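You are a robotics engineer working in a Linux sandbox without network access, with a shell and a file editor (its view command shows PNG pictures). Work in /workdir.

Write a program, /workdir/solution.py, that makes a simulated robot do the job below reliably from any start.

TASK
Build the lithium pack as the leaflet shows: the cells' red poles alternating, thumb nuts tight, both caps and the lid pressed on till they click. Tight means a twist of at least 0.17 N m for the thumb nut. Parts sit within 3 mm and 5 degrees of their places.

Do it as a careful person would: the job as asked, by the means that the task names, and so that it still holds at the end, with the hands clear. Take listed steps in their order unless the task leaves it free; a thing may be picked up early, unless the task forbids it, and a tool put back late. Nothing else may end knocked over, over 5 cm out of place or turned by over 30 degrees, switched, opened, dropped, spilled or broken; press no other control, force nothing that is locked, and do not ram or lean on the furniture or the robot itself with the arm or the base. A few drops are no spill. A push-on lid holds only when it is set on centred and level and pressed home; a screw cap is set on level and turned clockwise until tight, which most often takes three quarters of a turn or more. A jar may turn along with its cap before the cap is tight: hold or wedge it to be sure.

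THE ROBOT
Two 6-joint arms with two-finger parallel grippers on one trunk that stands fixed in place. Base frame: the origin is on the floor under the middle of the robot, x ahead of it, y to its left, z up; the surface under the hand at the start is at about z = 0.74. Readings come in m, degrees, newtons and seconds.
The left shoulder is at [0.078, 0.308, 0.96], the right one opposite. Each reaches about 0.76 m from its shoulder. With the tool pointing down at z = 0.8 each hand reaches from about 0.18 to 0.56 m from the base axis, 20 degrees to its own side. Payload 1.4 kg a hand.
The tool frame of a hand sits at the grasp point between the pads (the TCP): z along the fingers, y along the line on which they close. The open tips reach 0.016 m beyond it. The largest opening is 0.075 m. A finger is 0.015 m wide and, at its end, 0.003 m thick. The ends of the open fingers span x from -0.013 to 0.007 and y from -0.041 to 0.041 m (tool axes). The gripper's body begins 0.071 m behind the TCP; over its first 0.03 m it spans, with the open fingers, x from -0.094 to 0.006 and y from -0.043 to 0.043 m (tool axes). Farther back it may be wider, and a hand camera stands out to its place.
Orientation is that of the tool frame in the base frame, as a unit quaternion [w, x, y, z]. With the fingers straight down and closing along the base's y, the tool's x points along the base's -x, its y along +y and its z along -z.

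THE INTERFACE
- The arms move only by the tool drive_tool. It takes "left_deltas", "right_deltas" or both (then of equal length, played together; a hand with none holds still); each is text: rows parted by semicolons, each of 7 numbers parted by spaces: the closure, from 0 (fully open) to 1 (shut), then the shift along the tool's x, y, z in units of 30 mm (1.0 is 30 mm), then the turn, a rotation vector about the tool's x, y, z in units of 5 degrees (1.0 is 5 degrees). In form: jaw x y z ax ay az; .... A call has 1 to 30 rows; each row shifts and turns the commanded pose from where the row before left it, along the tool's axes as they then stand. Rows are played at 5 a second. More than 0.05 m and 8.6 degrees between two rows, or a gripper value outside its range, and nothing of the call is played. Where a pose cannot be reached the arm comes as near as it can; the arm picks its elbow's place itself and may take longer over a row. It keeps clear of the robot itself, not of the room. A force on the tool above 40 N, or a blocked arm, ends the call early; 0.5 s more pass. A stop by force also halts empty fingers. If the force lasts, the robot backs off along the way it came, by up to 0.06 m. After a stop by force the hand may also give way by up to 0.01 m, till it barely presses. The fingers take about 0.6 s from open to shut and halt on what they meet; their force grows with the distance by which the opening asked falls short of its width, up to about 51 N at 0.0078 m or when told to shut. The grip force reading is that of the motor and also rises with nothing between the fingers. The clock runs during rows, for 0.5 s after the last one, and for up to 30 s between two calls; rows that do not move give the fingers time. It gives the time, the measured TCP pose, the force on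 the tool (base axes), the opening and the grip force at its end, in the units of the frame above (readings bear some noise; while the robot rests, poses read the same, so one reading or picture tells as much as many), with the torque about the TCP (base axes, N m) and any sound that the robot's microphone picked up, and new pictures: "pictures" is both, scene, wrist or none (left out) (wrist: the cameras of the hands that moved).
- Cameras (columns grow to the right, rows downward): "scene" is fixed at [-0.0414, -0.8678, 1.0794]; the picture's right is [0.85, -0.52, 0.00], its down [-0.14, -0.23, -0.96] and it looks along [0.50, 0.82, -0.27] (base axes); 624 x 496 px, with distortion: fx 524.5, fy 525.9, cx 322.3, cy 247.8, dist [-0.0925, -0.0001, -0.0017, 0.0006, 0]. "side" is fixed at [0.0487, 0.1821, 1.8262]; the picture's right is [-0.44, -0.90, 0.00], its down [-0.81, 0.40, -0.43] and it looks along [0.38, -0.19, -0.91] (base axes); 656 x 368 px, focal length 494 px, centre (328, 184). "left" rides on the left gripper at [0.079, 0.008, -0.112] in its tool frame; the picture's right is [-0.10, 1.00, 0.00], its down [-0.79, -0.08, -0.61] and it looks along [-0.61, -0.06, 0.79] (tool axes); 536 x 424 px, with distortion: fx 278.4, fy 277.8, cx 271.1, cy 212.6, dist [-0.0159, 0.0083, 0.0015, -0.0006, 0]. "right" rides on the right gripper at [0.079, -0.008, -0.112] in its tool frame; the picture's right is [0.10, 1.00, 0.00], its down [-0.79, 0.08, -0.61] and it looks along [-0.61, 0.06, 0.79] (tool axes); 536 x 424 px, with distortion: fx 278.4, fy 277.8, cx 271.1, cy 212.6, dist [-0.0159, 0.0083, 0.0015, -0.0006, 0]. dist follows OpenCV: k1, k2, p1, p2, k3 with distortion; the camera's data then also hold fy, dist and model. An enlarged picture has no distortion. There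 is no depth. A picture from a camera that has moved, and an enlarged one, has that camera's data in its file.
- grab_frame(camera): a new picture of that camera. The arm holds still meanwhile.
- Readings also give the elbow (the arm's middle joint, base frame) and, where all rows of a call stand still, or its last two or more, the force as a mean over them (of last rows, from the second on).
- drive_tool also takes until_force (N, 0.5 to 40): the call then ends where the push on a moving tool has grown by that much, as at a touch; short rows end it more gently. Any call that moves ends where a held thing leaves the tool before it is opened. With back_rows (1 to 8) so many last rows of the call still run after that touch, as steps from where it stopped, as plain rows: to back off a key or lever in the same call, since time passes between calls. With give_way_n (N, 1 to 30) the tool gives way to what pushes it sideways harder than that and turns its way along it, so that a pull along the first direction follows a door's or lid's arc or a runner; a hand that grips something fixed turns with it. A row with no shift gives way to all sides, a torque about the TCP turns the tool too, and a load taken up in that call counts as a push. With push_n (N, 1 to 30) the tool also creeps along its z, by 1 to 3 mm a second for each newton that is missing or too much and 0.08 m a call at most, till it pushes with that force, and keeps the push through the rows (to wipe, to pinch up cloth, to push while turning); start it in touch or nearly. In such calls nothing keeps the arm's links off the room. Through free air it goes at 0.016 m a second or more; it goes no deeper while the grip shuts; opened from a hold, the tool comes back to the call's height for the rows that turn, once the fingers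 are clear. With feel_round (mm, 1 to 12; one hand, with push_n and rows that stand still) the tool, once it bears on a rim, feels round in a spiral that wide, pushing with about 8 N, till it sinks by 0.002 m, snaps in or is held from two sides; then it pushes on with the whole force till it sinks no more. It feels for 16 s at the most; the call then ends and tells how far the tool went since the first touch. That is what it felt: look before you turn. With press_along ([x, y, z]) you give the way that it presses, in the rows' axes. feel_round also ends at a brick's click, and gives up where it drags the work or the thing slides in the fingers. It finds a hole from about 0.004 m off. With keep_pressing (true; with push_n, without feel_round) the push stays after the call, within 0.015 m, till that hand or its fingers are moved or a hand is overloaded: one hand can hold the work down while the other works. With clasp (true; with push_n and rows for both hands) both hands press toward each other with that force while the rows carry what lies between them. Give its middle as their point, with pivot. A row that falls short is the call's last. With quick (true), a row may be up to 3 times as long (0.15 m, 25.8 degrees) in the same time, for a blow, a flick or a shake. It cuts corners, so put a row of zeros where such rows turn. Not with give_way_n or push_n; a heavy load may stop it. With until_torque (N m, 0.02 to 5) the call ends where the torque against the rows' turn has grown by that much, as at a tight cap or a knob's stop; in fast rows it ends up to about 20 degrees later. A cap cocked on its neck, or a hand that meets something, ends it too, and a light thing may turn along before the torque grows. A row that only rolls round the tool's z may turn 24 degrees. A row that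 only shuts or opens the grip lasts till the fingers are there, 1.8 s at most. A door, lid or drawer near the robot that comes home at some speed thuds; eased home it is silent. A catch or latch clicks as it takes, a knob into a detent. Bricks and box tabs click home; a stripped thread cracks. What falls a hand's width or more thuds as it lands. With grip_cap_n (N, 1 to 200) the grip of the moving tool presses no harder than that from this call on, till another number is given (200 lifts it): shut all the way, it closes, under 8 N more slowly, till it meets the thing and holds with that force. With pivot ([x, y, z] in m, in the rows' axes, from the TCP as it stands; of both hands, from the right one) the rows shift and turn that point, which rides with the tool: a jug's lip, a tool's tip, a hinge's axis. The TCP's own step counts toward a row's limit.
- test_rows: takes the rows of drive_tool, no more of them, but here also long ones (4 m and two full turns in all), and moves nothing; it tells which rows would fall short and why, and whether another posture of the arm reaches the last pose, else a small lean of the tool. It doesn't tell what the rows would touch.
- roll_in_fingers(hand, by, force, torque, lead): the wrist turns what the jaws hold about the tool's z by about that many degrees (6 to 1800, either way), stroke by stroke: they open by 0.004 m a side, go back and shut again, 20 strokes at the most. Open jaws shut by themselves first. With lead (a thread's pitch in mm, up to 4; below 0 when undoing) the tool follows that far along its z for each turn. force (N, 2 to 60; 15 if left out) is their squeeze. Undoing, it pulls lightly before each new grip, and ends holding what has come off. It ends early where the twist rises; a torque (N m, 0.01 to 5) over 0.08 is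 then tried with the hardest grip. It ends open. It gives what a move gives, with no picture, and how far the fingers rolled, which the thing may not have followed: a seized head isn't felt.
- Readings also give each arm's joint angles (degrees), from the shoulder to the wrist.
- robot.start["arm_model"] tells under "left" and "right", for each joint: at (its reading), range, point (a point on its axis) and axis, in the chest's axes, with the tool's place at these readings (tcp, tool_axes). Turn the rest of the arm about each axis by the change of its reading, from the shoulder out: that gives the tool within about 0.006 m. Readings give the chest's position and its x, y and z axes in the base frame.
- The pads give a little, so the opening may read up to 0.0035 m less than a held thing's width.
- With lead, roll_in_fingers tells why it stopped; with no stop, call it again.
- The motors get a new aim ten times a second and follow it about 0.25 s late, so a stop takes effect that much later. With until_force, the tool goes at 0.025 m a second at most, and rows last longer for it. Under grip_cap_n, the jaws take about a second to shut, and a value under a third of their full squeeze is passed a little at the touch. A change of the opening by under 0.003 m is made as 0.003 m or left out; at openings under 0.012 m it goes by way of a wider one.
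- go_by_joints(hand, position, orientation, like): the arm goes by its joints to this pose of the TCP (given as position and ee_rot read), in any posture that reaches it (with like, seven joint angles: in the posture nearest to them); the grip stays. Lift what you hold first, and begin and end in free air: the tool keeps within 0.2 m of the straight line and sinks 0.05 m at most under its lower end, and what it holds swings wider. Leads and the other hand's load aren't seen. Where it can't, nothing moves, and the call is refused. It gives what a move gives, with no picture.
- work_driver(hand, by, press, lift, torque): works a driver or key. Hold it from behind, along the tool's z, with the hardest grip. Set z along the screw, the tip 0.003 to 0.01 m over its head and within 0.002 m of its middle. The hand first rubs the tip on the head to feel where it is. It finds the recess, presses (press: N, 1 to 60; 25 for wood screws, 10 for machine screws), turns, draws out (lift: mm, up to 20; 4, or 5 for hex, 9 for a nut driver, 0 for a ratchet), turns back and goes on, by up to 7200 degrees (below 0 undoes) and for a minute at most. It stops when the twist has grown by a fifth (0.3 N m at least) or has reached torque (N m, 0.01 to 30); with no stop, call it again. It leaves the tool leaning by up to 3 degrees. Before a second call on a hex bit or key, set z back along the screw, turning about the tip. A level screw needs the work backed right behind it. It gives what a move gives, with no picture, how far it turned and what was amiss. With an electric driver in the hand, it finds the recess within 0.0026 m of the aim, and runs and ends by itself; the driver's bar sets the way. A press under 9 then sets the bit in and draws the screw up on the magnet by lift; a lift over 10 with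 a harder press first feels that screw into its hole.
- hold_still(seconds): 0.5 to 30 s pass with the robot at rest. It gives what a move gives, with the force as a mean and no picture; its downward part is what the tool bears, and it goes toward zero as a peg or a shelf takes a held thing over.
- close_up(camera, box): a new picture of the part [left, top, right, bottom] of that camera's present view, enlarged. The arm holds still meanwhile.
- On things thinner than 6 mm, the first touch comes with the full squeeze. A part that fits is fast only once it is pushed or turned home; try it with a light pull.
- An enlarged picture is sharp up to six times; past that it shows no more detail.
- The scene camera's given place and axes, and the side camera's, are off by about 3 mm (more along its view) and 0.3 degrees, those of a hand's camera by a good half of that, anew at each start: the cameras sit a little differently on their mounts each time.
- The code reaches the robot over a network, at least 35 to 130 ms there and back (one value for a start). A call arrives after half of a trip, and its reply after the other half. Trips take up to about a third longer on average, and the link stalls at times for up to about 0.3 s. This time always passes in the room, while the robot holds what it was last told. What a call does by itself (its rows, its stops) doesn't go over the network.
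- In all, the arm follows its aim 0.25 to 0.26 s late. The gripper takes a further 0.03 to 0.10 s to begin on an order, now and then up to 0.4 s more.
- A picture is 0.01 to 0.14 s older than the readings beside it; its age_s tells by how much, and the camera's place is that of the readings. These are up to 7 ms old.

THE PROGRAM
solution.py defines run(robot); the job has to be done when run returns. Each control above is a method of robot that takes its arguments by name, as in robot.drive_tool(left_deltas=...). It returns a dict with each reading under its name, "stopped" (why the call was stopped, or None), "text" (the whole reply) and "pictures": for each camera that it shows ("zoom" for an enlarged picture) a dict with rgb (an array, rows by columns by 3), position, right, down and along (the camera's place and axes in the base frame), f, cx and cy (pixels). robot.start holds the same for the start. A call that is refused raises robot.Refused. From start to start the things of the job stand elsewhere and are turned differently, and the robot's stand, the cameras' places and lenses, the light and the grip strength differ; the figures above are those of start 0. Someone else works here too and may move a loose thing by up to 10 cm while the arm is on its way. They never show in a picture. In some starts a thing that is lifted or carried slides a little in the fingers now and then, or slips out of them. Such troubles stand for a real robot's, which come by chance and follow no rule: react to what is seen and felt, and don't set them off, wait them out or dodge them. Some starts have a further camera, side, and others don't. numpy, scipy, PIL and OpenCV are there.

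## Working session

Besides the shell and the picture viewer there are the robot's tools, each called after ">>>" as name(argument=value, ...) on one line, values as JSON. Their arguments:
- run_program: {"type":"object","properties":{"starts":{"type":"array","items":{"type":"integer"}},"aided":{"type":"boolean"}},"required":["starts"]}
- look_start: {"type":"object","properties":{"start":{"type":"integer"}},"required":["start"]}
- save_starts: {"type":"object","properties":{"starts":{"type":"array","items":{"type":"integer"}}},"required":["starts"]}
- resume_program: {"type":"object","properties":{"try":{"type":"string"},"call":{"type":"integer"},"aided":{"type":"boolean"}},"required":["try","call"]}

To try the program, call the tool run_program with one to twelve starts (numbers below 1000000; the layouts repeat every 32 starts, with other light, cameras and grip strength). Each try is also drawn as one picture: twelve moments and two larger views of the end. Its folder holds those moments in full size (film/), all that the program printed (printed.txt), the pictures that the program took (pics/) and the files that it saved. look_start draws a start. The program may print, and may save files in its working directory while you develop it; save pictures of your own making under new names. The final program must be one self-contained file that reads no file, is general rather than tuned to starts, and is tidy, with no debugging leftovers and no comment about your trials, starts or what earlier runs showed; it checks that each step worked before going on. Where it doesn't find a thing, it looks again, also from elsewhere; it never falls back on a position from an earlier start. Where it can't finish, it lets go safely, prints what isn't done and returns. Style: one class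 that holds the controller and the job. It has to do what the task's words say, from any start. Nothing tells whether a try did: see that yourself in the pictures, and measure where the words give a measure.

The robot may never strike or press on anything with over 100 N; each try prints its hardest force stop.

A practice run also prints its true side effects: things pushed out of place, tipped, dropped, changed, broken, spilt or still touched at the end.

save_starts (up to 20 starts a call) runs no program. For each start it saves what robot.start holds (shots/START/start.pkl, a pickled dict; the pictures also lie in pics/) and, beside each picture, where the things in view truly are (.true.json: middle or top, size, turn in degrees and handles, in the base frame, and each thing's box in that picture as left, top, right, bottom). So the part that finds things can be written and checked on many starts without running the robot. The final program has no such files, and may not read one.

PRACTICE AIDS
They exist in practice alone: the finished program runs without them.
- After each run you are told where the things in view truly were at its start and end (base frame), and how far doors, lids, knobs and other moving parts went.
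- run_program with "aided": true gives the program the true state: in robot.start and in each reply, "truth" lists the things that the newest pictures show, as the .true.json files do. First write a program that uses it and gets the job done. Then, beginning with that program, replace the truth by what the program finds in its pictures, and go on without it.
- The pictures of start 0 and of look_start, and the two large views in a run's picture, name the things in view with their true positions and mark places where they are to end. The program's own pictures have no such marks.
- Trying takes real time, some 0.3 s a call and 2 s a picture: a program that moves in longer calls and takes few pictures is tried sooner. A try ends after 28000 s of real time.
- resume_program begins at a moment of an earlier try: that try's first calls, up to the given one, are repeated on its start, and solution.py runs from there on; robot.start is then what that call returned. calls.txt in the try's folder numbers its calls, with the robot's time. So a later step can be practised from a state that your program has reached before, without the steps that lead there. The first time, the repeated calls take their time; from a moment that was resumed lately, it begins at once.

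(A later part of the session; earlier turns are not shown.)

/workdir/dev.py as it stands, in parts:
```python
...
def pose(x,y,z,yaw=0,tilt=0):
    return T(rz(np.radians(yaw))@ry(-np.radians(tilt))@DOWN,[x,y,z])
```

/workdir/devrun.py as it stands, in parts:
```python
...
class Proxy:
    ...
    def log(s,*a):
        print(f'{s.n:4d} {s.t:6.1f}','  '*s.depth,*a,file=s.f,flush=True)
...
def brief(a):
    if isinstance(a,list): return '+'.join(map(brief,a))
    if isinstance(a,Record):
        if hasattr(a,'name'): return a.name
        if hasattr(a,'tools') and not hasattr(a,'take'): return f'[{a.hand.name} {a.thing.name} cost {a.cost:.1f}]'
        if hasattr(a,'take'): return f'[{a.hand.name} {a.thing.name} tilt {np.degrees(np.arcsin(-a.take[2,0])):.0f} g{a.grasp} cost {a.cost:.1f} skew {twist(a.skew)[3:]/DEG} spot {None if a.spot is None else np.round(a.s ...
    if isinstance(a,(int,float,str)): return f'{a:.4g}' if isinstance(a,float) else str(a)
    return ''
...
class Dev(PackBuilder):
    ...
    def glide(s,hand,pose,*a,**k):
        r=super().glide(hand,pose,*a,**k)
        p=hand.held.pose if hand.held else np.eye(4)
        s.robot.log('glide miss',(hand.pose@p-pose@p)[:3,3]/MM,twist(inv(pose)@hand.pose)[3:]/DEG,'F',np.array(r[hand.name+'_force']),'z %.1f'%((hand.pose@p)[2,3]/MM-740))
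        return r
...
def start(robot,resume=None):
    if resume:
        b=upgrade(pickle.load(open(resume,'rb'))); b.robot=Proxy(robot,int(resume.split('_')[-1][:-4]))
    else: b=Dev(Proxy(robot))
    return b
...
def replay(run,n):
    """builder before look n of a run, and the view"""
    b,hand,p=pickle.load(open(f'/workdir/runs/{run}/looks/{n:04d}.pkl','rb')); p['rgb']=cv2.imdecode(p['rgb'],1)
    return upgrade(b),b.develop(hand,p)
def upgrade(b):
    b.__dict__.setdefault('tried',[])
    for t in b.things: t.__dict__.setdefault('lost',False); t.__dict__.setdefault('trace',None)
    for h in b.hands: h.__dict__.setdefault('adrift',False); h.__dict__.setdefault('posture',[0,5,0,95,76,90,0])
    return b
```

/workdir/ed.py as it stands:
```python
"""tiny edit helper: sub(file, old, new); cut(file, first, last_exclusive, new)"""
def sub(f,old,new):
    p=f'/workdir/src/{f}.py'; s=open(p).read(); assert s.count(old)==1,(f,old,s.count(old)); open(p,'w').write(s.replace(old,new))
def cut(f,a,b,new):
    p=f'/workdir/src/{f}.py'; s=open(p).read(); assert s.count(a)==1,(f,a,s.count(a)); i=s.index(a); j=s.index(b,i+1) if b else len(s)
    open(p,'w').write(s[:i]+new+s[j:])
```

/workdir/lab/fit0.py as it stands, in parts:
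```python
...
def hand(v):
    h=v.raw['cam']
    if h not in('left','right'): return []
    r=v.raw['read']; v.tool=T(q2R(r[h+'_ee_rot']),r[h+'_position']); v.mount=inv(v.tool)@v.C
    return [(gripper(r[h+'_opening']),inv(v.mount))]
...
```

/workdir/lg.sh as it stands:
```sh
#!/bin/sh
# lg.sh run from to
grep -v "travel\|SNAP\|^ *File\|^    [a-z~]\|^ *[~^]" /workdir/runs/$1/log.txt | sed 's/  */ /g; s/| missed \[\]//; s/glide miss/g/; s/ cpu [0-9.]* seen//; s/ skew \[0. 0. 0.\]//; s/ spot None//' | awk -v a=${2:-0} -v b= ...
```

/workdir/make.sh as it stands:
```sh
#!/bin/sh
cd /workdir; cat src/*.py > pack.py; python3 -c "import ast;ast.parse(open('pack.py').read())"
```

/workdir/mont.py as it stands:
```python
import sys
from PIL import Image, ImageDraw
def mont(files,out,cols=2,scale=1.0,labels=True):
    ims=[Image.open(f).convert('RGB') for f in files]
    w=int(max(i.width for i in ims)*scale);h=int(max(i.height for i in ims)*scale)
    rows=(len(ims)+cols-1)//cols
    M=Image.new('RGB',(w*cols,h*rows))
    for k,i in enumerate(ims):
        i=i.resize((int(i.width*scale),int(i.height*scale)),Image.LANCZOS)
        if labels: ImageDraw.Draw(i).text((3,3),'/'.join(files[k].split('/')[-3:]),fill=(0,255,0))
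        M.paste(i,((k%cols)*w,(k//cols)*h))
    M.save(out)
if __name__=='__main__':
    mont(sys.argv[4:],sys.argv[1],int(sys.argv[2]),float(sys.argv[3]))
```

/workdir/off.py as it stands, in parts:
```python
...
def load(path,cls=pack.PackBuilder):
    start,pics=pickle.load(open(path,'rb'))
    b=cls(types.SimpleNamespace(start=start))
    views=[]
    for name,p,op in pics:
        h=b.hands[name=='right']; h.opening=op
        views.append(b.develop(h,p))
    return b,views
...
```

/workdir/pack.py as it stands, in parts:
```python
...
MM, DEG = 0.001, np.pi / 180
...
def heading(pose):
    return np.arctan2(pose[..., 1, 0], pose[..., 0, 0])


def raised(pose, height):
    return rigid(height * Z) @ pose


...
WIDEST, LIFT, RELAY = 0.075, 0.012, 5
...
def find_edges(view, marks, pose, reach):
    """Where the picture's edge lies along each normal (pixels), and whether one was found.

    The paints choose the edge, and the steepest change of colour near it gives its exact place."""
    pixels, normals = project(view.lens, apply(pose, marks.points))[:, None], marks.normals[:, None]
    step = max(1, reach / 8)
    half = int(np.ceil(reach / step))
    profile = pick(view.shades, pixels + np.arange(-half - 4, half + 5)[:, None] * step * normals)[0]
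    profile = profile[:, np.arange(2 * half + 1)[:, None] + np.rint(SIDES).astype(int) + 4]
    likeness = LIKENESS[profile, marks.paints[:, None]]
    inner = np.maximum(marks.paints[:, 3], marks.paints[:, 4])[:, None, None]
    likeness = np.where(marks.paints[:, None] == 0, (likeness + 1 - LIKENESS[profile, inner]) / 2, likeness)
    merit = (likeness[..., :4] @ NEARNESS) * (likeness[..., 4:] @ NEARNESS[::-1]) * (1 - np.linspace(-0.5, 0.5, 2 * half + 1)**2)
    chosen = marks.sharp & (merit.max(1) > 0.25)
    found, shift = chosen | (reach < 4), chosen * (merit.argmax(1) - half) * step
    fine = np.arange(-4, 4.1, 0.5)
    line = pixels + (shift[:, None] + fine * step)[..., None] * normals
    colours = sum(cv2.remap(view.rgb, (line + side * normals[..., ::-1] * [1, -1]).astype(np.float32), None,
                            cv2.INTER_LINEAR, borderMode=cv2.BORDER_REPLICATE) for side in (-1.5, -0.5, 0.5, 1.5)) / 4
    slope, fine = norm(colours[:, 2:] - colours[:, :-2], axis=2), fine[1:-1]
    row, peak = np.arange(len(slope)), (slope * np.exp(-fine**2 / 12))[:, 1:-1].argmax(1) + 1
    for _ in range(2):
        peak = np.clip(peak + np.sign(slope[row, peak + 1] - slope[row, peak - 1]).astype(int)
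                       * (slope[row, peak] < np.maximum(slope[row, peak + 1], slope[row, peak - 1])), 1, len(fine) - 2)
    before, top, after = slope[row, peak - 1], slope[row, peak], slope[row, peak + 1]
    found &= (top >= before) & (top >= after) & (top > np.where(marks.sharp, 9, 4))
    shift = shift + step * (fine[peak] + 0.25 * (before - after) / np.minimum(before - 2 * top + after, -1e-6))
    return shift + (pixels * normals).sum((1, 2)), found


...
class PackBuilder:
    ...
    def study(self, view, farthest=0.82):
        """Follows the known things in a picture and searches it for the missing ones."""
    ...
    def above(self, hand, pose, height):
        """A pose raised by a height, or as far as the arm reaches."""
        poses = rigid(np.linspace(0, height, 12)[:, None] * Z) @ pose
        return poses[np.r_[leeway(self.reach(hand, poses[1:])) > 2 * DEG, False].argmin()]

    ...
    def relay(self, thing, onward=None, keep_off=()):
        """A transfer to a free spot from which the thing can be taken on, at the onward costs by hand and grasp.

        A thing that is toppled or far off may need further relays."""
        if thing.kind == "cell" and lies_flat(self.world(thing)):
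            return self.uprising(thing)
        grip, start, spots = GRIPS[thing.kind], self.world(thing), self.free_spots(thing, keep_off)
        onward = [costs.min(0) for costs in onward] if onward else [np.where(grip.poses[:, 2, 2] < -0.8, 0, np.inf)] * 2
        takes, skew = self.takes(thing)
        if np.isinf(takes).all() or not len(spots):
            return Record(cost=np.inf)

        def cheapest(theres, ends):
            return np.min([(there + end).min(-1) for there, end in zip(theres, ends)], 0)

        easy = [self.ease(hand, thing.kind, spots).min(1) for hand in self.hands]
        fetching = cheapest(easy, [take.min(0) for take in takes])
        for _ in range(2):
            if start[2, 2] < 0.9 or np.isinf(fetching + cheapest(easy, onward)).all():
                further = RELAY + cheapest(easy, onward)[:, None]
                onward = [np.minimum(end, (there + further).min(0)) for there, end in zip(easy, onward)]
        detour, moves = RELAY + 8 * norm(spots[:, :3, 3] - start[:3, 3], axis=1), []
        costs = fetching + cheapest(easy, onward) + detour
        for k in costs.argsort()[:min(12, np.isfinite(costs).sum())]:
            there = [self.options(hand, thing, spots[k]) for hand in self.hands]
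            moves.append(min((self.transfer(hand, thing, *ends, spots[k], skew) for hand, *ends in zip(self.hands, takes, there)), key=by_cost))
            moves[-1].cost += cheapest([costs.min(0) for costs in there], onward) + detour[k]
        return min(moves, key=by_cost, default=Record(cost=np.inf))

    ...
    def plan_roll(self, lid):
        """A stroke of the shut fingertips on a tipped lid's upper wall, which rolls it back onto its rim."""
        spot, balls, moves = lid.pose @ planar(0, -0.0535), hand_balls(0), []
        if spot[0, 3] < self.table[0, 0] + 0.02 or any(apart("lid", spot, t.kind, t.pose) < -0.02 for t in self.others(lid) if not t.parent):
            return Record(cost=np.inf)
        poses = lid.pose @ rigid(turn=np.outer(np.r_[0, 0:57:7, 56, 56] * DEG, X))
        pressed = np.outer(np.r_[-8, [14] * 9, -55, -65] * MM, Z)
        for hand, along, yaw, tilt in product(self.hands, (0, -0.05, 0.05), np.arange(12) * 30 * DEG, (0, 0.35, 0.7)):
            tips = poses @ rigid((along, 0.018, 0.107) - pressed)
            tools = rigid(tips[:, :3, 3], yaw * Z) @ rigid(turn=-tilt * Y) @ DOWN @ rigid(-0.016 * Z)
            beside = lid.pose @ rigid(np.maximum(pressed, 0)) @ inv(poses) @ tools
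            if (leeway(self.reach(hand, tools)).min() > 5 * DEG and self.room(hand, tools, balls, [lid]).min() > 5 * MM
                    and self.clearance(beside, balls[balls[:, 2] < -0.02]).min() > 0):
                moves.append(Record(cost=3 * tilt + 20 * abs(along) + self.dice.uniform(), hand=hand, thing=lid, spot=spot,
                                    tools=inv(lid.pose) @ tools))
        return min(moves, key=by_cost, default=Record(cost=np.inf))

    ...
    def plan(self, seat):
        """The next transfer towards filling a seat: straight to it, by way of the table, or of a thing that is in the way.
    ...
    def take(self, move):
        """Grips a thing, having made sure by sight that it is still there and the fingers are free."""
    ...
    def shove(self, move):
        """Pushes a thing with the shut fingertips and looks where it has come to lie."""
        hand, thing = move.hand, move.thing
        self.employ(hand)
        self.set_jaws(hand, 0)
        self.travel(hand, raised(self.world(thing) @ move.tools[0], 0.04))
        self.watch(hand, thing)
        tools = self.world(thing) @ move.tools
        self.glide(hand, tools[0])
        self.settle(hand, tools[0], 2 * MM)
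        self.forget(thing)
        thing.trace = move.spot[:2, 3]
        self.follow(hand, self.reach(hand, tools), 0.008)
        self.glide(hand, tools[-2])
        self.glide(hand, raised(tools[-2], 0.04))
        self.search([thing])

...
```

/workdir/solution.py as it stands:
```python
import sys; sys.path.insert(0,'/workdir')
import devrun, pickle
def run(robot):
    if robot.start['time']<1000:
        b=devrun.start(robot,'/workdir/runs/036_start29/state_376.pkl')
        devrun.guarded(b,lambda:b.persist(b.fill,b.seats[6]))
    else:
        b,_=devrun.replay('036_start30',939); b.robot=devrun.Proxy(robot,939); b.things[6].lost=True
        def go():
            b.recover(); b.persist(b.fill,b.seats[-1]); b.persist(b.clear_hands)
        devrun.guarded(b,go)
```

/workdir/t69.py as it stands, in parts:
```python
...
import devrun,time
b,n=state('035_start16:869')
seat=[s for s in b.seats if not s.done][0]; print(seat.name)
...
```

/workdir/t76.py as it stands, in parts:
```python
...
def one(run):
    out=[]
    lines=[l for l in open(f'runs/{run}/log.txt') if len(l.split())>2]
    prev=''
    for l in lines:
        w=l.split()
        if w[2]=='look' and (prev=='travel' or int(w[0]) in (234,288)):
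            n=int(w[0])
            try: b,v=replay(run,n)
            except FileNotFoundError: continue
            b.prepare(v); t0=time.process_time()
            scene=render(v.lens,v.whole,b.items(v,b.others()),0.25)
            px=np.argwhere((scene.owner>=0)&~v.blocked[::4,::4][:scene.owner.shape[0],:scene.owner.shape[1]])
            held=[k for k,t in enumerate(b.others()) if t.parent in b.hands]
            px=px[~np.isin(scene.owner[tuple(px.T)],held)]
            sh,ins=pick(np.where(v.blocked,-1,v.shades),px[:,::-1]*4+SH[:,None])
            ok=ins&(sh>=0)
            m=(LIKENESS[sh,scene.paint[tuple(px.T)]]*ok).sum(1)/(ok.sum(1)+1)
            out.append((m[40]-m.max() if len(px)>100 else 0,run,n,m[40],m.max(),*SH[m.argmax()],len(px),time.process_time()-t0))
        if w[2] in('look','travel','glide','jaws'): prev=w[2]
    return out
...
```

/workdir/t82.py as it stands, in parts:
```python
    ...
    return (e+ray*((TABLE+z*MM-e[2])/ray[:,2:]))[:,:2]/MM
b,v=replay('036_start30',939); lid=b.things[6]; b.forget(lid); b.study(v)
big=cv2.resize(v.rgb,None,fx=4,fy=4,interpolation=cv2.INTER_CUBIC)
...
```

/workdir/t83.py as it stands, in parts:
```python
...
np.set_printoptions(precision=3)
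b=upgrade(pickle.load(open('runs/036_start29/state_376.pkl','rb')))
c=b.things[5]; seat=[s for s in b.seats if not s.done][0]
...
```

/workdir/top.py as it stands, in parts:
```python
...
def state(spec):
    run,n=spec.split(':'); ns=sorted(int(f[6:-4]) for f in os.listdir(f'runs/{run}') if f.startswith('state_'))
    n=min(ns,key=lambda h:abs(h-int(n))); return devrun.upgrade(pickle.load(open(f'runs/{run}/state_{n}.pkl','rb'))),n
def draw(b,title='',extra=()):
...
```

```bash
cd /workdir; ./lg.sh 037_start29 376 470 150 | grep -vE " g \[" | head -70; echo; ./lg.sh 038_start30 939 1030 150 | head -90
```

```text
 376 541.8 fill cell at (75, 0)
 376 541.8 take [right cell 5 tilt 60 g71 cost 45.4 spot [0.502, -0.053]]
 377 543.5 jaws 64.0 -> 64.0 0.1
 379 545.3 look right cell5  
 379 545.3 line_up right cell 5 0.0015
 385 550.1 look right cell5  
 386 551.7 line_up right cell 5 0.0012
 388 552.5 look right cell5  
 389 554.2 jaws 0.0 -> 54.9 50.0
 389 554.2 lift right 0.039
 390 557.7 ! drive_tool {} stopped in row 12 (right hand): the arm was blocked []
 390 557.7 TROUBLE stopped in row 12 (right hand): the arm was blocked; the commanded pose is now the measured one
 390 557.7 recover
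 390 557.7 empty right
 391 558.7 set_down [right cell 5 tilt 60 g71 cost 15.7 spot [0.565, -0.198]] True
 391 558.7 anchor right
 394 563.8 look right cell5 rack1  in hand [ 1.3 0.1 0.3 -0. 0.4 0.4]
 397 567.2 release right 
 397 567.2 bear right 0
 399 570.0 jaws 64.0 -> 63.8 0.0
 399 570.0 withdraw right cell 5
 401 571.5 look right cell5 rack1  
 401 571.5 forget cell 5
 401 571.5 search cell 5
 401 571.5 look_at 
 403 575.4 jaws 75.0 -> 74.9 0.0
 405 575.4 forget cell 5
 405 575.4 look right nut18 nut17 nut16 nut14 bar12 bar11 cell5  
 405 575.4 fill cell at (75, 0)
 405 575.4 take [left cell 5 tilt 60 g21 cost 30.9 spot [0.546, 0.345]]
 407 582.2 jaws 44.0 -> 43.9 0.1
 410 589.8 look left blackcap20 nut17 nut16 bar12 lid6 cell5  
 410 589.8 line_up left cell 5 0.0015
 412 591.3 look left blackcap20 nut17 nut16 nut14 bar12 cell5  
 413 593.0 line_up left cell 5 0.0012
 414 593.0 look left blackcap20 nut18 nut17 nut16 nut14 bar12 cell5  
 415 594.8 jaws 0.0 -> 35.7 49.9
 415 594.8 lift left 0.039
 417 597.8 look left blackcap20 nut18 nut17 nut16 nut14 bar12 cell5  in hand [ 2.9 0.1 0.4 -0. 0.1 0.2]
 417 597.8 set_down [left cell 5 tilt 60 g21 cost 30.9 spot [0.546, 0.345]] False
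 420 605.9 look left nut14 bar11 cell5 cell4 cell3 cell2 case0 | missed ['rack 1'] in hand [ 4.5 0.2 2.3 0.1 1.4 -0.1]
 422 609.0 release left 
 422 609.0 bear left 0
 424 611.7 jaws 44.0 -> 43.9 0.0
 424 611.7 withdraw left cell 5
 426 613.1 look left bar11 cell5 cell4 cell3 cell2 rack1 case0  
 426 613.1 fill cell at (75, 0)
 426 613.1 take [left cell 5 tilt 10 g35 cost 4.4]
 427 614.5 jaws 44.0 -> 43.9 0.1
 430 624.0 look left cell5 cell4  
 430 624.0 line_up left cell 5 0.0015
 432 625.4 look left cell5  
 433 627.0 line_up left cell 5 0.0012
 434 627.0 look left cell5  
 435 628.8 jaws 0.0 -> 35.7 50.0
 435 628.8 lift left 0.039
 437 630.8 look left cell5  in hand [-0.3 0.1 -0.4 0. -0.1 0. ]
 437 630.8 insert [left cell 5 tilt 10 g35 cost 4.4] cell at (75, 0)
 439 636.5 look left nut18 nut16 nut13 bar11 bar10 spacer9 spacer7 lid6 cell5 cell4 cell3 cell2 rack1 case0  in hand [ 0.4 0.3 2.3 0.1 -1.7 -0.2]
 439 636.5 line_up left case 0+cell 5 0.0006 
 444 641.8 look left nut18 nut13 bar11 bar10 spacer9 spacer8 spacer7 cell5 cell4 cell3 cell2 rack1 case0  in hand [ 0.4 0.3 2.3 0.1 -1.7 -0.2]
 450 646.5 look left nut18 nut13 bar11 bar10 spacer9 spacer8 spacer7 cell5 cell4 cell3 cell2 rack1 case0  in hand [ 0.4 0.3 2.3 0.1 -1.7 -0.2]
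 456 651.2 look left nut18 nut13 bar11 bar10 spacer9 spacer8 spacer7 cell5 cell4 cell3 cell2 rack1 case0  in hand [ 0.5 0.3 2.3 0.1 -1.7 -0.2]
 459 653.2 look left nut18 nut13 bar11 bar10 spacer9 spacer8 spacer7 cell5 cell4 cell3 cell2 rack1 case0  in hand [ 0.5 0.3 2.3 0.1 -1.7 -0.2]
 460 655.5 LANDED cell [ 0.1 -1.4 51.9] tilt 0.4 in
 461 657.3 fasten left cell at (75, 0)
 461 657.3 bear left -3
 462 658.9 release left case 0
 462 658.9 bear left 0
 464 660.9 jaws 44.0 -> 43.9 0.1

 939 1489.7 recover
 939 1489.7 search lid 6
 939 1489.7 look_at 
 941 1491.3 jaws 75.0 -> 74.9 0.0
 942 1491.3 look right blackcap20 nut17 nut16 nut15 nut14 bar12 bar10 cell5 cell4 cell3 cell2 case0 | missed ['lid 6'] 
 942 1491.3 look_at 
 944 1496.6 jaws 75.0 -> 74.9 0.0
 945 1496.6 look right lid6  
 945 1496.6 fill lid at (0, 0)
 945 1496.6 bring_case
 945 1496.6 dislodge lid at (0, 0)
 945 1496.6 search 
 945 1496.6 plan_roll lid 6
 945 1496.6 shove [right lid 6 cost 0.3]
 946 1498.6 jaws 0.0 -> 0.0 33.6
 948 1501.9 look right lid6 rack1  
 949 1503.7 g [-1.3 -1.8 -2.5] [-0.1 0.2 0.2] F [ 5.2 -1.7 1.4] z 128.5
 950 1504.4 g [-0.9 -0.1 -1.8] [-0.2 0.3 0. ] F [-11. 2.9 -1.8] z 129.2
 950 1504.4 forget lid 6
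 953 1512.7 g [-1.1 5. -0.7] [-0.4 -0.1 -0.4] F [12.1 0.1 0.9] z 120.7
 954 1514.3 g [6.8 3.1 2.6] [ 0.8 -2. -0.5] F [-14. -0.4 -3.3] z 164.0
 954 1514.3 search lid 6
 954 1514.3 look_at 
 956 1517.6 jaws 75.0 -> 74.9 0.0
 957 1517.6 look right | missed ['lid 6'] 
 957 1517.6 look_at 
 959 1523.6 jaws 75.0 -> 74.9 0.0
 960 1523.6 look right lid6  
 960 1523.6 fill lid at (0, 0)
 960 1523.6 bring_case
 960 1523.6 dislodge lid at (0, 0)
 960 1523.6 search 
 960 1523.6 plan_roll lid 6
 960 1523.6 shove [right lid 6 cost 0.1]
 961 1525.5 jaws 0.0 -> 0.0 35.9
 965 1530.2 look right lid6  
 965 1530.2 anchor right
 967 1532.6 g [ 0.2 -0.9 -0.1] [ 0. -0.3 -0.1] F [11. -4.8 1.1] z 130.9
 967 1532.6 forget lid 6
 970 1541.2 g [-1.2 4.5 -4. ] [-0.2 0.8 -0.3] F [ 7.2 0.2 -0.4] z 117.4
 970 1541.2 TROUBLE the right arm does not reach
 970 1541.2 recover
 971 1542.2 jaws 10.0 -> 9.9 0.0
 971 1542.2 search lid 6
 971 1542.2 look_at 
 973 1545.5 jaws 75.0 -> 74.9 0.1
 975 1545.5 forget lid 6
 975 1545.5 look right nut18 nut17 nut15 nut14 bar12 bar11 cell5 cell4 cell3 cell2 case0 lid6  
 975 1545.5 fill lid at (0, 0)
 975 1545.5 take [right lid 6 tilt 10 g1 cost 0.2]
 976 1547.3 jaws 28.4 -> 28.3 0.1
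 978 1549.9 look right lid6  
 978 1549.9 line_up right lid 6 0.0015
 979 1551.0 g [ 0.9 -0.2 3.3] [ 0.1 -0.3 -0.1] F [-3.9 2. 0.2] z 136.9
 980 1551.8 g [-0.2 -0.1 0.6] [ 0.1 -0. -0.1] F [ 1.6 -0.3 -0.4] z 134.1
 981 1551.8 look right lid6  
 982 1553.1 g [ 0.8 -0.2 2.8] [ 0.1 -0.4 -0. ] F [0.2 0.7 0.7] z 109.3
 982 1553.1 line_up right lid 6 0.0012
 983 1553.9 g [-0.4 -0.4 -0.8] [-0.2 -0.2 0.3] F [-1.8 1. -0.8] z 105.7
 984 1553.9 look right lid6  
 985 1555.0 jaws 0.0 -> 13.8 49.8
 985 1555.0 lift right 0.033
 986 1556.5 g [-3.7 0.8 -9. ] [-0.2 0.9 0.3] F [ 0.5 0. -3. ] z 24.5
 987 1556.5 look right lid6  in hand [-0.6 0.1 -1.1 -0. -0.8 -0. ]
 987 1556.5 insert [right lid 6 tilt 10 g1 cost 0.2] lid at (0, 0)
 989 1562.6 look right redcap19 nut18 nut16 nut15 nut14 bar12 bar11 bar10 lid6 cell4 cell3 cell2 rack1 case0  in hand [-0.5 0.1 -1.2 -0. -0.8 -0.1]
 989 1562.6 line_up right case 0+lid 6 0.0006 
 990 1565.4 g [1.3 1.4 2.6] [ 0.3 -0.4 -0.1] F [-1.7 -1.6 -1.8] z 77.1
 991 1566.2 g [0.3 0.7 0.2] [ 0.1 -0.3 -0.1] F [-1.1 0.8 -2.4] z 74.8
 992 1567.0 g [0.6 0.8 0.2] [ 0.2 -0.3 -0.1] F [ 0.2 0.2 -2.4] z 74.7
 993 1567.7 g [-1.4 -1.7 -1.5] [-0.4 0.3 -0.1] F [-1.6 -0.9 -2.2] z 73.0
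 994 1568.5 g [-0.2 -1.3 -1.4] [-0.2 0.2 -0.1] F [-4.2 -2.8 -3.5] z 73.1
 995 1568.5 look right blackcap20 nut18 nut17 nut16 nut15 nut13 bar12 bar11 bar10 lid6 cell5 cell4 cell3 cell2 rack1 case0  in hand [-0.5 0.2 -1.3 -0.
 996 1569.8 g [ 0.7 -0.2 -1.4] [0. 0.1 0.4] F [ 1.9 1. -1.9] z 73.1
 997 1570.6 g [-0.3 -1.2 -0.5] [-0.2 0.3 0.1] F [ 3.7 2.7 -1. ] z 74.0
 998 1571.4 g [-0. -0.8 -0.3] [-0.1 0.3 0.1] F [-2.9 -2.7 -2.6] z 74.2
 999 1572.2 g [-0.1 -0.8 -0.2] [-0.1 0.3 0.1] F [ 1.2 -1.1 -3. ] z 74.3
1000 1572.9 g [-0.4 0.7 0.2] [-0.1 -0.1 0. ] F [ 5.9 4. -1. ] z 74.7
1001 1572.9 look right blackcap20 nut18 nut17 nut16 nut15 nut13 bar12 bar11 bar10 lid6 cell5 cell4 cell3 cell2 rack1 case0  in hand [-0.5 0.2 -1.2 -0.
1002 1574.2 g [ 1.2 1. -0.3] [ 0.2 -0.2 -0. ] F [ 1. 1.7 -1.6] z 74.2
1003 1575.0 g [ 0.1 0.6 -0.2] [ 0.3 -0.2 -0.1] F [ 1.9 1.6 -1.8] z 74.3
1004 1575.9 g [-1.1 -0.2 0.5] [ 0.1 -0. -0. ] F [-6.9 -4.3 -4.1] z 75.0
1005 1576.6 g [1. 1.3 2.6] [ 0.3 -0.2 -0.1] F [-2.3 -1.6 -3.1] z 77.1
1006 1577.4 g [1.4 1.7 2.3] [ 0.4 -0.3 -0.1] F [ 1.1 0.2 -1.3] z 76.8
1007 1577.4 look right blackcap20 nut18 nut17 nut16 nut15 nut13 bar12 bar11 bar10 lid6 cell5 cell4 cell3 cell2 rack1 case0  in hand [-0.4 0.2 -1.3 -0.
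1008 1578.7 g [ 0.5 0.5 -0.4] [ 0.1 -0. -0. ] F [ 0.1 -1.2 -2.1] z 74.1
1009 1579.5 g [ 0.5 0.6 -0.3] [ 0.1 -0. -0. ] F [ 0.3 0.4 -1.4] z 74.2
1010 1580.2 g [-0.8 -0.4 -1. ] [-0.2 0.1 -0.1] F [ 2.4 2.5 -2.1] z 73.5
1011 1581.0 g [-0.8 -0.4 -1.1] [-0.1 0.1 -0.1] F [ 0.5 0.8 -2.2] z 73.4
1012 1581.8 g [-0.8 -0.7 -1. ] [-0.1 0.1 -0. ] F [-0.6 0.5 -2.1] z 73.6
```

View /workdir/runs/038_start30/film.png

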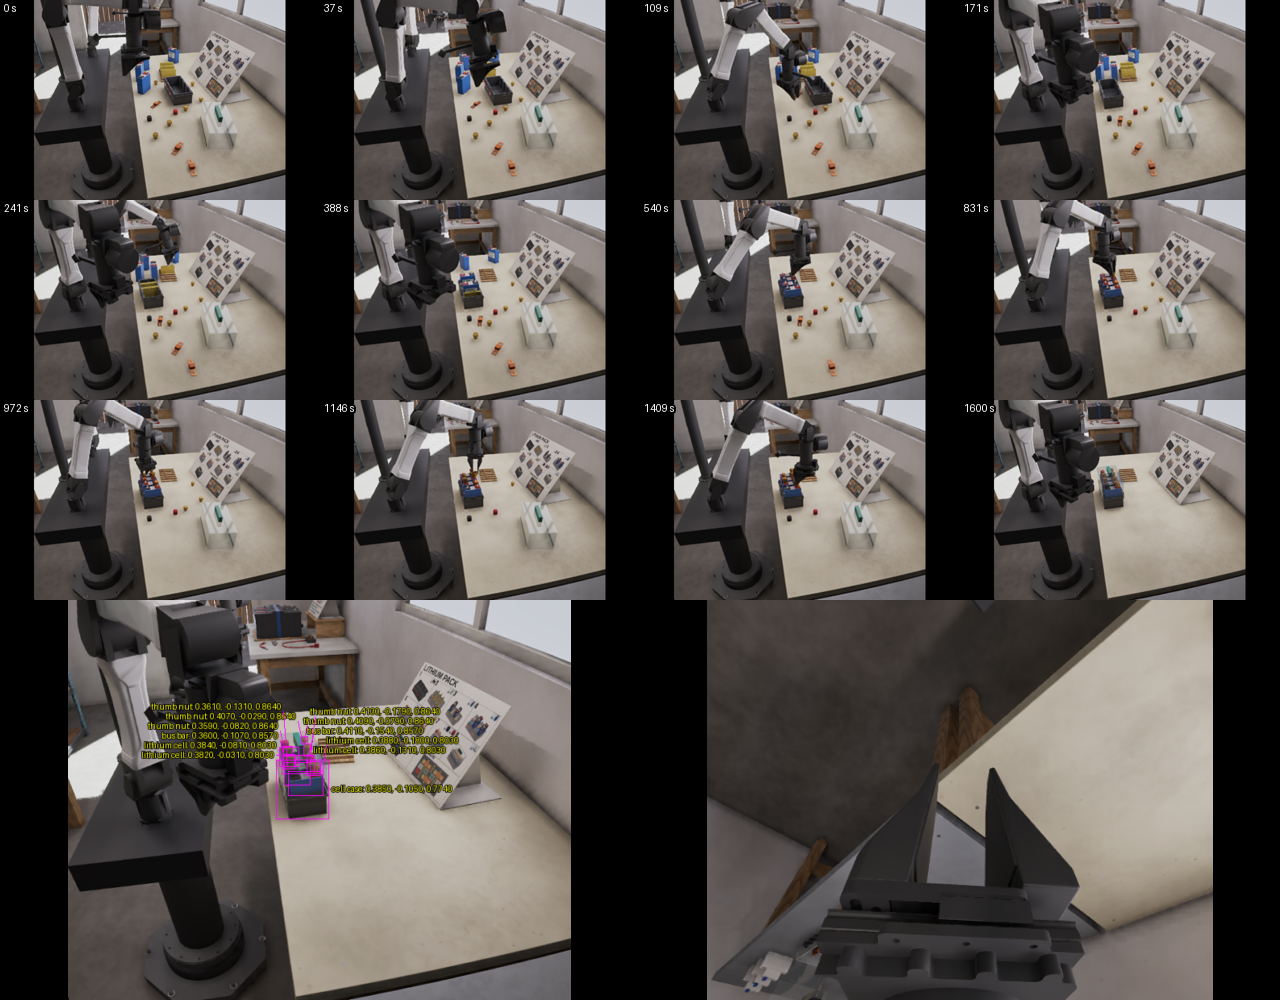

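```bash
cd /workdir; ls -l --time-style=full-iso runs/037_start29/{solution.py,log.txt,film.png} runs/038_start30/{solution.py,log.txt,film.png} | cut -c30-; ./lg.sh 037_start29 385 400 170; grep -E "snap|INSPECT" runs/038_start30/log.txt | cut -c1-120; cat > t84.py <<'EOF'
from off import *
from devrun import *
np.set_printoptions(precision=3)
for n in (948,957,960,965,975,978):
    b,v=replay('038_start30',n); b.study(v); lid=b.things[6]; print(n,lid.kind,lid.known,lid.pose[:3,3],heading(lid.pose)/DEG, 'tool',heading(v.hand.pose)/DEG,v.hand.joints/DEG)
EOF
python3 t84.py; python3 mont.py tmp/a.png 2 0.7 runs/038_start30/ov/{0945,0948,0960,0965}.jpg
```

```text
869 1970-01-01 00:00:00.000000000 +0000 runs/037_start29/film.png
754 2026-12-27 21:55:54.112331762 +0000 runs/037_start29/log.txt
486 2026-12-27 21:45:13.448770524 +0000 runs/037_start29/solution.py
147 1970-01-01 00:00:00.000000000 +0000 runs/038_start30/film.png
663 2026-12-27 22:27:21.346793327 +0000 runs/038_start30/log.txt
486 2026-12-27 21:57:42.658425891 +0000 runs/038_start30/solution.py
 385 550.1 look right cell5  
 386 551.7 g [1.4 1. 8.4] [-0.2 -0.7 0.1] F [-1.3 -1.1 2.4] z 126.4
 386 551.7 line_up right cell 5 0.0012
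 387 552.5 g [-0.2 0.7 -0.2] [-0.1 0.2 0. ] F [-3.5 -0.8 -0.2] z 117.8
 388 552.5 look right cell5  
 389 554.2 jaws 0.0 -> 54.9 50.0
 389 554.2 lift right 0.039
 390 557.7 ! drive_tool {} stopped in row 12 (right hand): the arm was blocked []
 390 557.7 TROUBLE stopped in row 12 (right hand): the arm was blocked; the commanded pose is now the measured one
 390 557.7 recover
 390 557.7 empty right
 391 558.7 set_down [right cell 5 tilt 60 g71 cost 15.7 spot [0.565, -0.198]] True
 391 558.7 anchor right
 394 563.8 look right cell5 rack1  in hand [ 1.3 0.1 0.3 -0. 0.4 0.4]
 395 565.2 g [-3.3 1.1 -1.6] [-0.2 0.3 0.6] F [ 0.1 0.4 -3.7] z 4.4
 396 566.0 g [-0.8 -0.5 -0.7] [ 0. 0.1 -0.2] F [ 1.6 -0.3 -3.2] z 5.3
 397 567.2 g [ 1.6 -0.6 2.5] [ 0.2 -0.3 -0.3] F [ 0. -0.3 -3.4] z -1.5
 397 567.2 release right 
 397 567.2 bear right 0
 399 570.0 jaws 64.0 -> 63.8 0.0
 399 570.0 withdraw right cell 5
 400 571.5 g [ 0. 1.2 -3.9] [0. 0.4 0.1] F [ 5. 0.3 -2.8] z 153.6
1018 1588.8        ! drive_tool {} None ['heard: snap']
1022 1593.3      INSPECT lid at (0, 0) [-1.6  0.6 -1.2  0.6] True True
948 tipped lid True [ 0.497 -0.451  0.74 ] 166.9419779037326 tool -150.48106852206928 [-18.148  54.092 -49.7    -7.82    0.912  47.026]
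957 lid False [ 0.497 -0.451  0.74 ] 166.9419779037326 tool -102.59247316949707 [ -8.958  40.544 -24.647 -17.84    1.259  85.415]
960 tipped lid True [ 0.497 -0.444  0.74 ] 166.666441112229 tool 126.22097674567675 [-20.547  35.273 -15.141 -35.418  -7.428 -33.172]
965 tipped lid True [ 0.498 -0.445  0.74 ] 166.57271885184386 tool 179.59849695439647 [-19.701  62.675 -61.776  -8.931   0.949  18.533]
975 lid True [ 0.509 -0.398  0.74 ] -12.78926417838957 tool -132.62708114921563 [ -9.108  45.958 -33.966 -14.057   1.3    55.491]
978 lid True [ 0.509 -0.399  0.74 ] -12.834737827585347 tool 167.62708185082846 [-12.829  43.352 -25.64  -30.192   0.866  -0.442]
```

View /workdir/tmp/a.png

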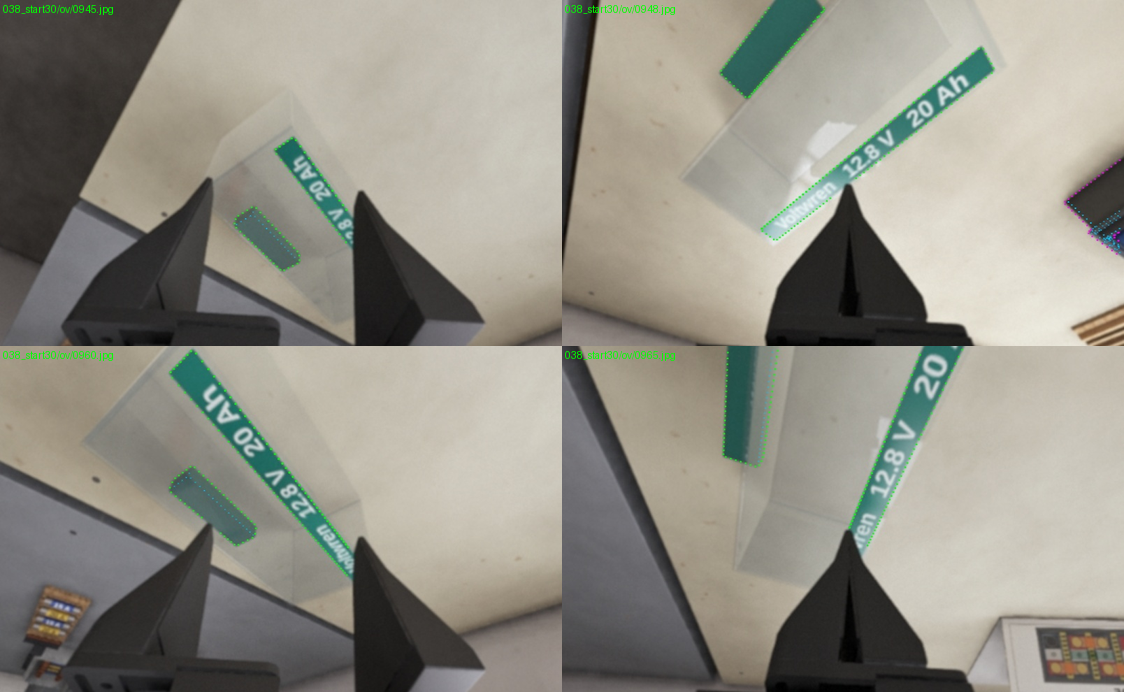

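```bash
cd /workdir; python3 - <<'EOF'
from ed import *
cut('75_plan','''        fetching = cheapest(''','''        for k in costs.argsort()[:min(12''','''        for _ in range(2):
            further = 2 * RELAY + cheapest(easy, onward)[:, None]
            onward = [np.minimum(end, (there + further).min(0)) for there, end in zip(easy, onward)]
        detour, moves = RELAY + 8 * norm(spots[:, :3, 3] - start[:3, 3], axis=1), []
        costs = cheapest(easy, [take.min(0) for take in takes]) + cheapest(easy, onward) + detour
''')
sub('75_plan','np.r_[-8, [14] * 9, -55, -65]','np.r_[-8, 14:23, -55, -65]')
sub('75_plan','(along, 0.018, 0.107)','(along, 0.022, 0.107)')
sub('80_job','self.glide(hand, raised(tools[-2], 0.04))','self.glide(hand, self.above(hand, tools[-2], 0.04))')
EOF
./make.sh; cat > t85.py <<'EOF'
"""plans at stored states: relays with the current code"""
from off import *
from devrun import *
np.set_printoptions(precision=3)
for run,n in [('036_start29',376),('037_start29',405),('036_start30',919),('035_start16',869)]:
    b=upgrade(pickle.load(open(f'runs/{run}/state_{n}.pkl','rb'))); seat=[s for s in b.seats if not s.done][0]
    print(run,n,seat.name,brief(b.plan(seat)))
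b,v=replay('038_start30',948); print(brief(b.plan_roll(b.things[6])))
for run in sys.argv[1:]:
    ls=open(f'runs/{run}/log.txt').read().split('\n')
    for i,l in enumerate(ls):
        w=l.split()
        if len(w)>3 and w[2]=='fill' and 'spot [' in ls[i+1]:
            b=upgrade(pickle.load(open(f'runs/{run}/state_{w[0]}.pkl','rb'))); seat=[s for s in b.seats if not s.done][0]
            print(run,w[0],'old',ls[i+1].split('take')[1],'\n                 new ',brief(b.plan(seat)))
EOF
python3 t85.py 036_start2{4,5,6,7,8} 036_start31 | cut -c1-150; for r in runs/024_* runs/028_*; do echo $r $(head -c 100 $r/printed.txt); done
```

```text
036_start29 376 cell at (75, 0) [right cell 5 tilt 60 g71 cost 50.4 skew [0. 0. 0.] spot [0.502, -0.053]]
037_start29 405 cell at (75, 0) [right cell 5 tilt -20 g33 cost 23.5 skew [0. 0. 0.] spot [0.512, -0.061]]
036_start30 919 lid at (0, 0) [right lid 6 tilt 60 g6 cost 17.6 skew [ 0.  0. 20.] spot [0.529, -0.41]]
035_start16 869 black cap at (75, -25) [right lid 6 tilt 0 g0 cost 7.7 skew [0. 0. 0.] spot [0.522, -0.119]]
[right lid 6 cost 0.0]
036_start24 175 old  [left cell 3 tilt 0 g34 cost 11.7 skew [0. 0. 0.] spot [0.374, 0.175]] 
                 new  [left cell 3 tilt 0 g34 cost 11.7 skew [0. 0. 0.] spot [0.374, 0.175]]
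036_start24 307 old  [left cell 5 tilt 40 g38 cost 12.2 skew [0. 0. 0.] spot [0.501, 0.172]] 
                 new  [left cell 5 tilt 40 g38 cost 12.2 skew [0. 0. 0.] spot [0.501, 0.172]]
036_start24 851 old  [right nut 18 tilt 30 g4 cost 9.7 skew [0. 0. 0.] spot [0.4, 0.179]] 
                 new  [right nut 18 tilt 30 g4 cost 9.7 skew [0. 0. 0.] spot [0.4, 0.179]]
036_start24 1034 old  [right lid 6 tilt 52 g5 cost 14.2 skew [0. 0. 0.] spot [0.562, -0.359]] 
                 new  [right lid 6 tilt 52 g5 cost 14.2 skew [0. 0. 0.] spot [0.562, -0.359]]
036_start25 81 old  [left spacer 7 tilt 0 g1 cost 6.3 skew [0. 0. 0.] spot [0.352, 0.086]] 
                 new  [left spacer 7 tilt 0 g1 cost 6.3 skew [0. 0. 0.] spot [0.352, 0.086]]
036_start25 194 old  [left cell 4 tilt 0 g1 cost 9.5 skew [0. 0. 0.] spot [0.332, 0.125]] 
                 new  [left cell 4 tilt 0 g1 cost 9.5 skew [0. 0. 0.] spot [0.332, 0.125]]
036_start25 275 old  [left cell 3 tilt -20 g33 cost 13.5 skew [0. 0. 0.] spot [0.362, 0.122]] 
                 new  [left cell 3 tilt -20 g33 cost 13.5 skew [0. 0. 0.] spot [0.362, 0.122]]
036_start25 320 old  [left cell 5 tilt 60 g10 cost 19.9 skew [-1.7  9.9 19.9] spot [0.521, 0.422]] 
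                 new  [left cell 5 tilt 52 g70 cost 25.3 skew [0. 0. 0.] spot [0.521, 0.422]]
036_start25 677 old  [right nut 17 tilt -20 g0 cost 7.0 skew [0. 0. 0.] spot [0.522, -0.446]] 
                 new  [right nut 17 tilt -20 g0 cost 7.0 skew [0. 0. 0.] spot [0.522, -0.446]]
036_start25 784 old  [left nut 14 tilt 0 g1 cost 5.6 skew [0. 0. 0.] spot [0.362, 0.111]] 
                 new  [left nut 14 tilt 0 g1 cost 5.6 skew [0. 0. 0.] spot [0.362, 0.111]]
036_start25 893 old  [right nut 18 tilt 40 g5 cost 9.5 skew [0. 0. 0.] spot [0.564, -0.241]] 
                 new  [right nut 18 tilt 40 g5 cost 9.5 skew [0. 0. 0.] spot [0.564, -0.241]]
036_start25 1071 old  [right lid 6 tilt 40 g4 cost 11.0 skew [0. 0. 0.] spot [0.521, -0.388]] 
                 new  [right lid 6 tilt 40 g4 cost 11.0 skew [0. 0. 0.] spot [0.521, -0.388]]
036_start26 833 old  [left nut 18 tilt 20 g3 cost 7.0 skew [0. 0. 0.] spot [0.493, -0.024]] 
                 new  [left nut 18 tilt 20 g3 cost 7.0 skew [0. 0. 0.] spot [0.493, -0.024]]
036_start27 349 old  [left bar 10 tilt 45 g19 cost 19.0 skew [0. 0. 0.] spot [0.517, -0.125]] 
                 new  [left bar 10 tilt 45 g19 cost 19.0 skew [0. 0. 0.] spot [0.517, -0.125]]
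036_start27 609 old  [right nut 16 tilt 0 g1 cost 6.2 skew [0. 0. 0.] spot [0.28, -0.136]] 
                 new  [right nut 16 tilt 0 g1 cost 6.2 skew [0. 0. 0.] spot [0.28, -0.136]]
036_start27 708 old  [right nut 15 tilt 0 g1 cost 6.4 skew [0. 0. 0.] spot [0.316, -0.145]] 
                 new  [right nut 15 tilt 0 g1 cost 6.4 skew [0. 0. 0.] spot [0.316, -0.145]]
036_start27 1054 old  [right lid 6 tilt 0 g0 cost 9.9 skew [0. 0. 0.] spot [0.33, -0.159]] 
                 new  [right lid 6 tilt 0 g0 cost 9.9 skew [0. 0. 0.] spot [0.33, -0.159]]
036_start28 933 old  [right lid 6 tilt 0 g0 cost 7.0 skew [0. 0. 0.] spot [0.301, -0.406]] 
                 new  [right lid 6 tilt 0 g0 cost 7.0 skew [0. 0. 0.] spot [0.301, -0.406]]
036_start31 192 old  [left cell 4 tilt 0 g34 cost 7.6 skew [0. 0. 0.] spot [0.414, 0.293]] 
                 new  [left cell 4 tilt 0 g34 cost 7.6 skew [0. 0. 0.] spot [0.414, 0.293]]
036_start31 241 old  [left cell 5 tilt 10 g35 cost 8.5 skew [0. 0. 0.] spot [0.478, 0.475]] 
                 new  [left cell 5 tilt 10 g35 cost 8.5 skew [0. 0. 0.] spot [0.478, 0.475]]
036_start31 566 old  [right nut 15 tilt 30 g4 cost 9.3 skew [0. 0. 0.] spot [0.525, 0.071]] 
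                 new  [right nut 15 tilt 30 g4 cost 9.3 skew [0. 0. 0.] spot [0.525, 0.071]]
036_start31 675 old  [right nut 17 tilt 0 g1 cost 8.1 skew [0. 0. 0.] spot [0.321, -0.156]] 
                 new  [right nut 17 tilt 0 g1 cost 8.1 skew [0. 0. 0.] spot [0.321, -0.156]]
036_start31 798 old  [right nut 18 tilt 30 g4 cost 9.4 skew [0. 0. 0.] spot [0.532, 0.044]] 
                 new  [right nut 18 tilt 30 g4 cost 9.4 skew [0. 0. 0.] spot [0.532, 0.044]]
036_start31 922 old  [right nut 14 tilt 0 g1 cost 6.9 skew [0. 0. 0.] spot [0.325, -0.151]] 
                 new  [right nut 14 tilt 0 g1 cost 6.9 skew [0. 0. 0.] spot [0.325, -0.151]]
036_start31 1125 old  [right lid 6 tilt 52 g5 cost 20.7 skew [0. 0. 0.] spot [0.587, -0.377]] 
                 new  [right lid 6 tilt 52 g5 cost 20.7 skew [0. 0. 0.] spot [0.587, -0.377]]
036_start31 1156 old  [right lid 6 tilt 40 g4 cost 15.0 skew [ 0.  0. 20.] spot [0.585, -0.368]] 
                 new  [right lid 6 tilt 40 g4 cost 15.0 skew [ 0.  0. 20.] spot [0.585, -0.368]]
036_start31 1168 old  [right lid 6 tilt 52 g5 cost 20.2 skew [0. 0. 0.] spot [0.574, -0.361]] 
                 new  [right lid 6 tilt 52 g5 cost 20.2 skew [0. 0. 0.] spot [0.574, -0.361]]
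runs/024_start0
runs/024_start1 Stopped, as a part is missing or out of reach. Not done: nut at (75, 25), red cap at (-75, -25), bla
runs/024_start2 Stopped, as the nut is not where it should be. Not done: nut at (25, 25), nut at (75, 25), red cap a
runs/024_start3 Stopped, as a part is missing or out of reach. Not done: cell at (75, 0), bar at (-50, 25), bar at (
runs/024_start4 Stopped, as a part is missing or out of reach. Not done: bar at (50, 25), nut at (-75, 25), nut at (
runs/024_start5
runs/024_start6 Stopped, as the nut is not where it should be. Not done: nut at (75, 25), red cap at (-75, -25), bla
runs/024_start7
runs/028_start10
runs/028_start11 Stopped, as a part is missing or out of reach. Not done: cell at (75, 0), bar at (-50, 25), bar at (
runs/028_start12 Stopped, as a part is missing or out of reach. Not done: nut at (75, 25), red cap at (-75, -25), bla
runs/028_start13
runs/028_start14
runs/028_start15
runs/028_start8
runs/028_start9 Stopped, as a part is missing or out of reach. Not done: lid at (0, 0)
```

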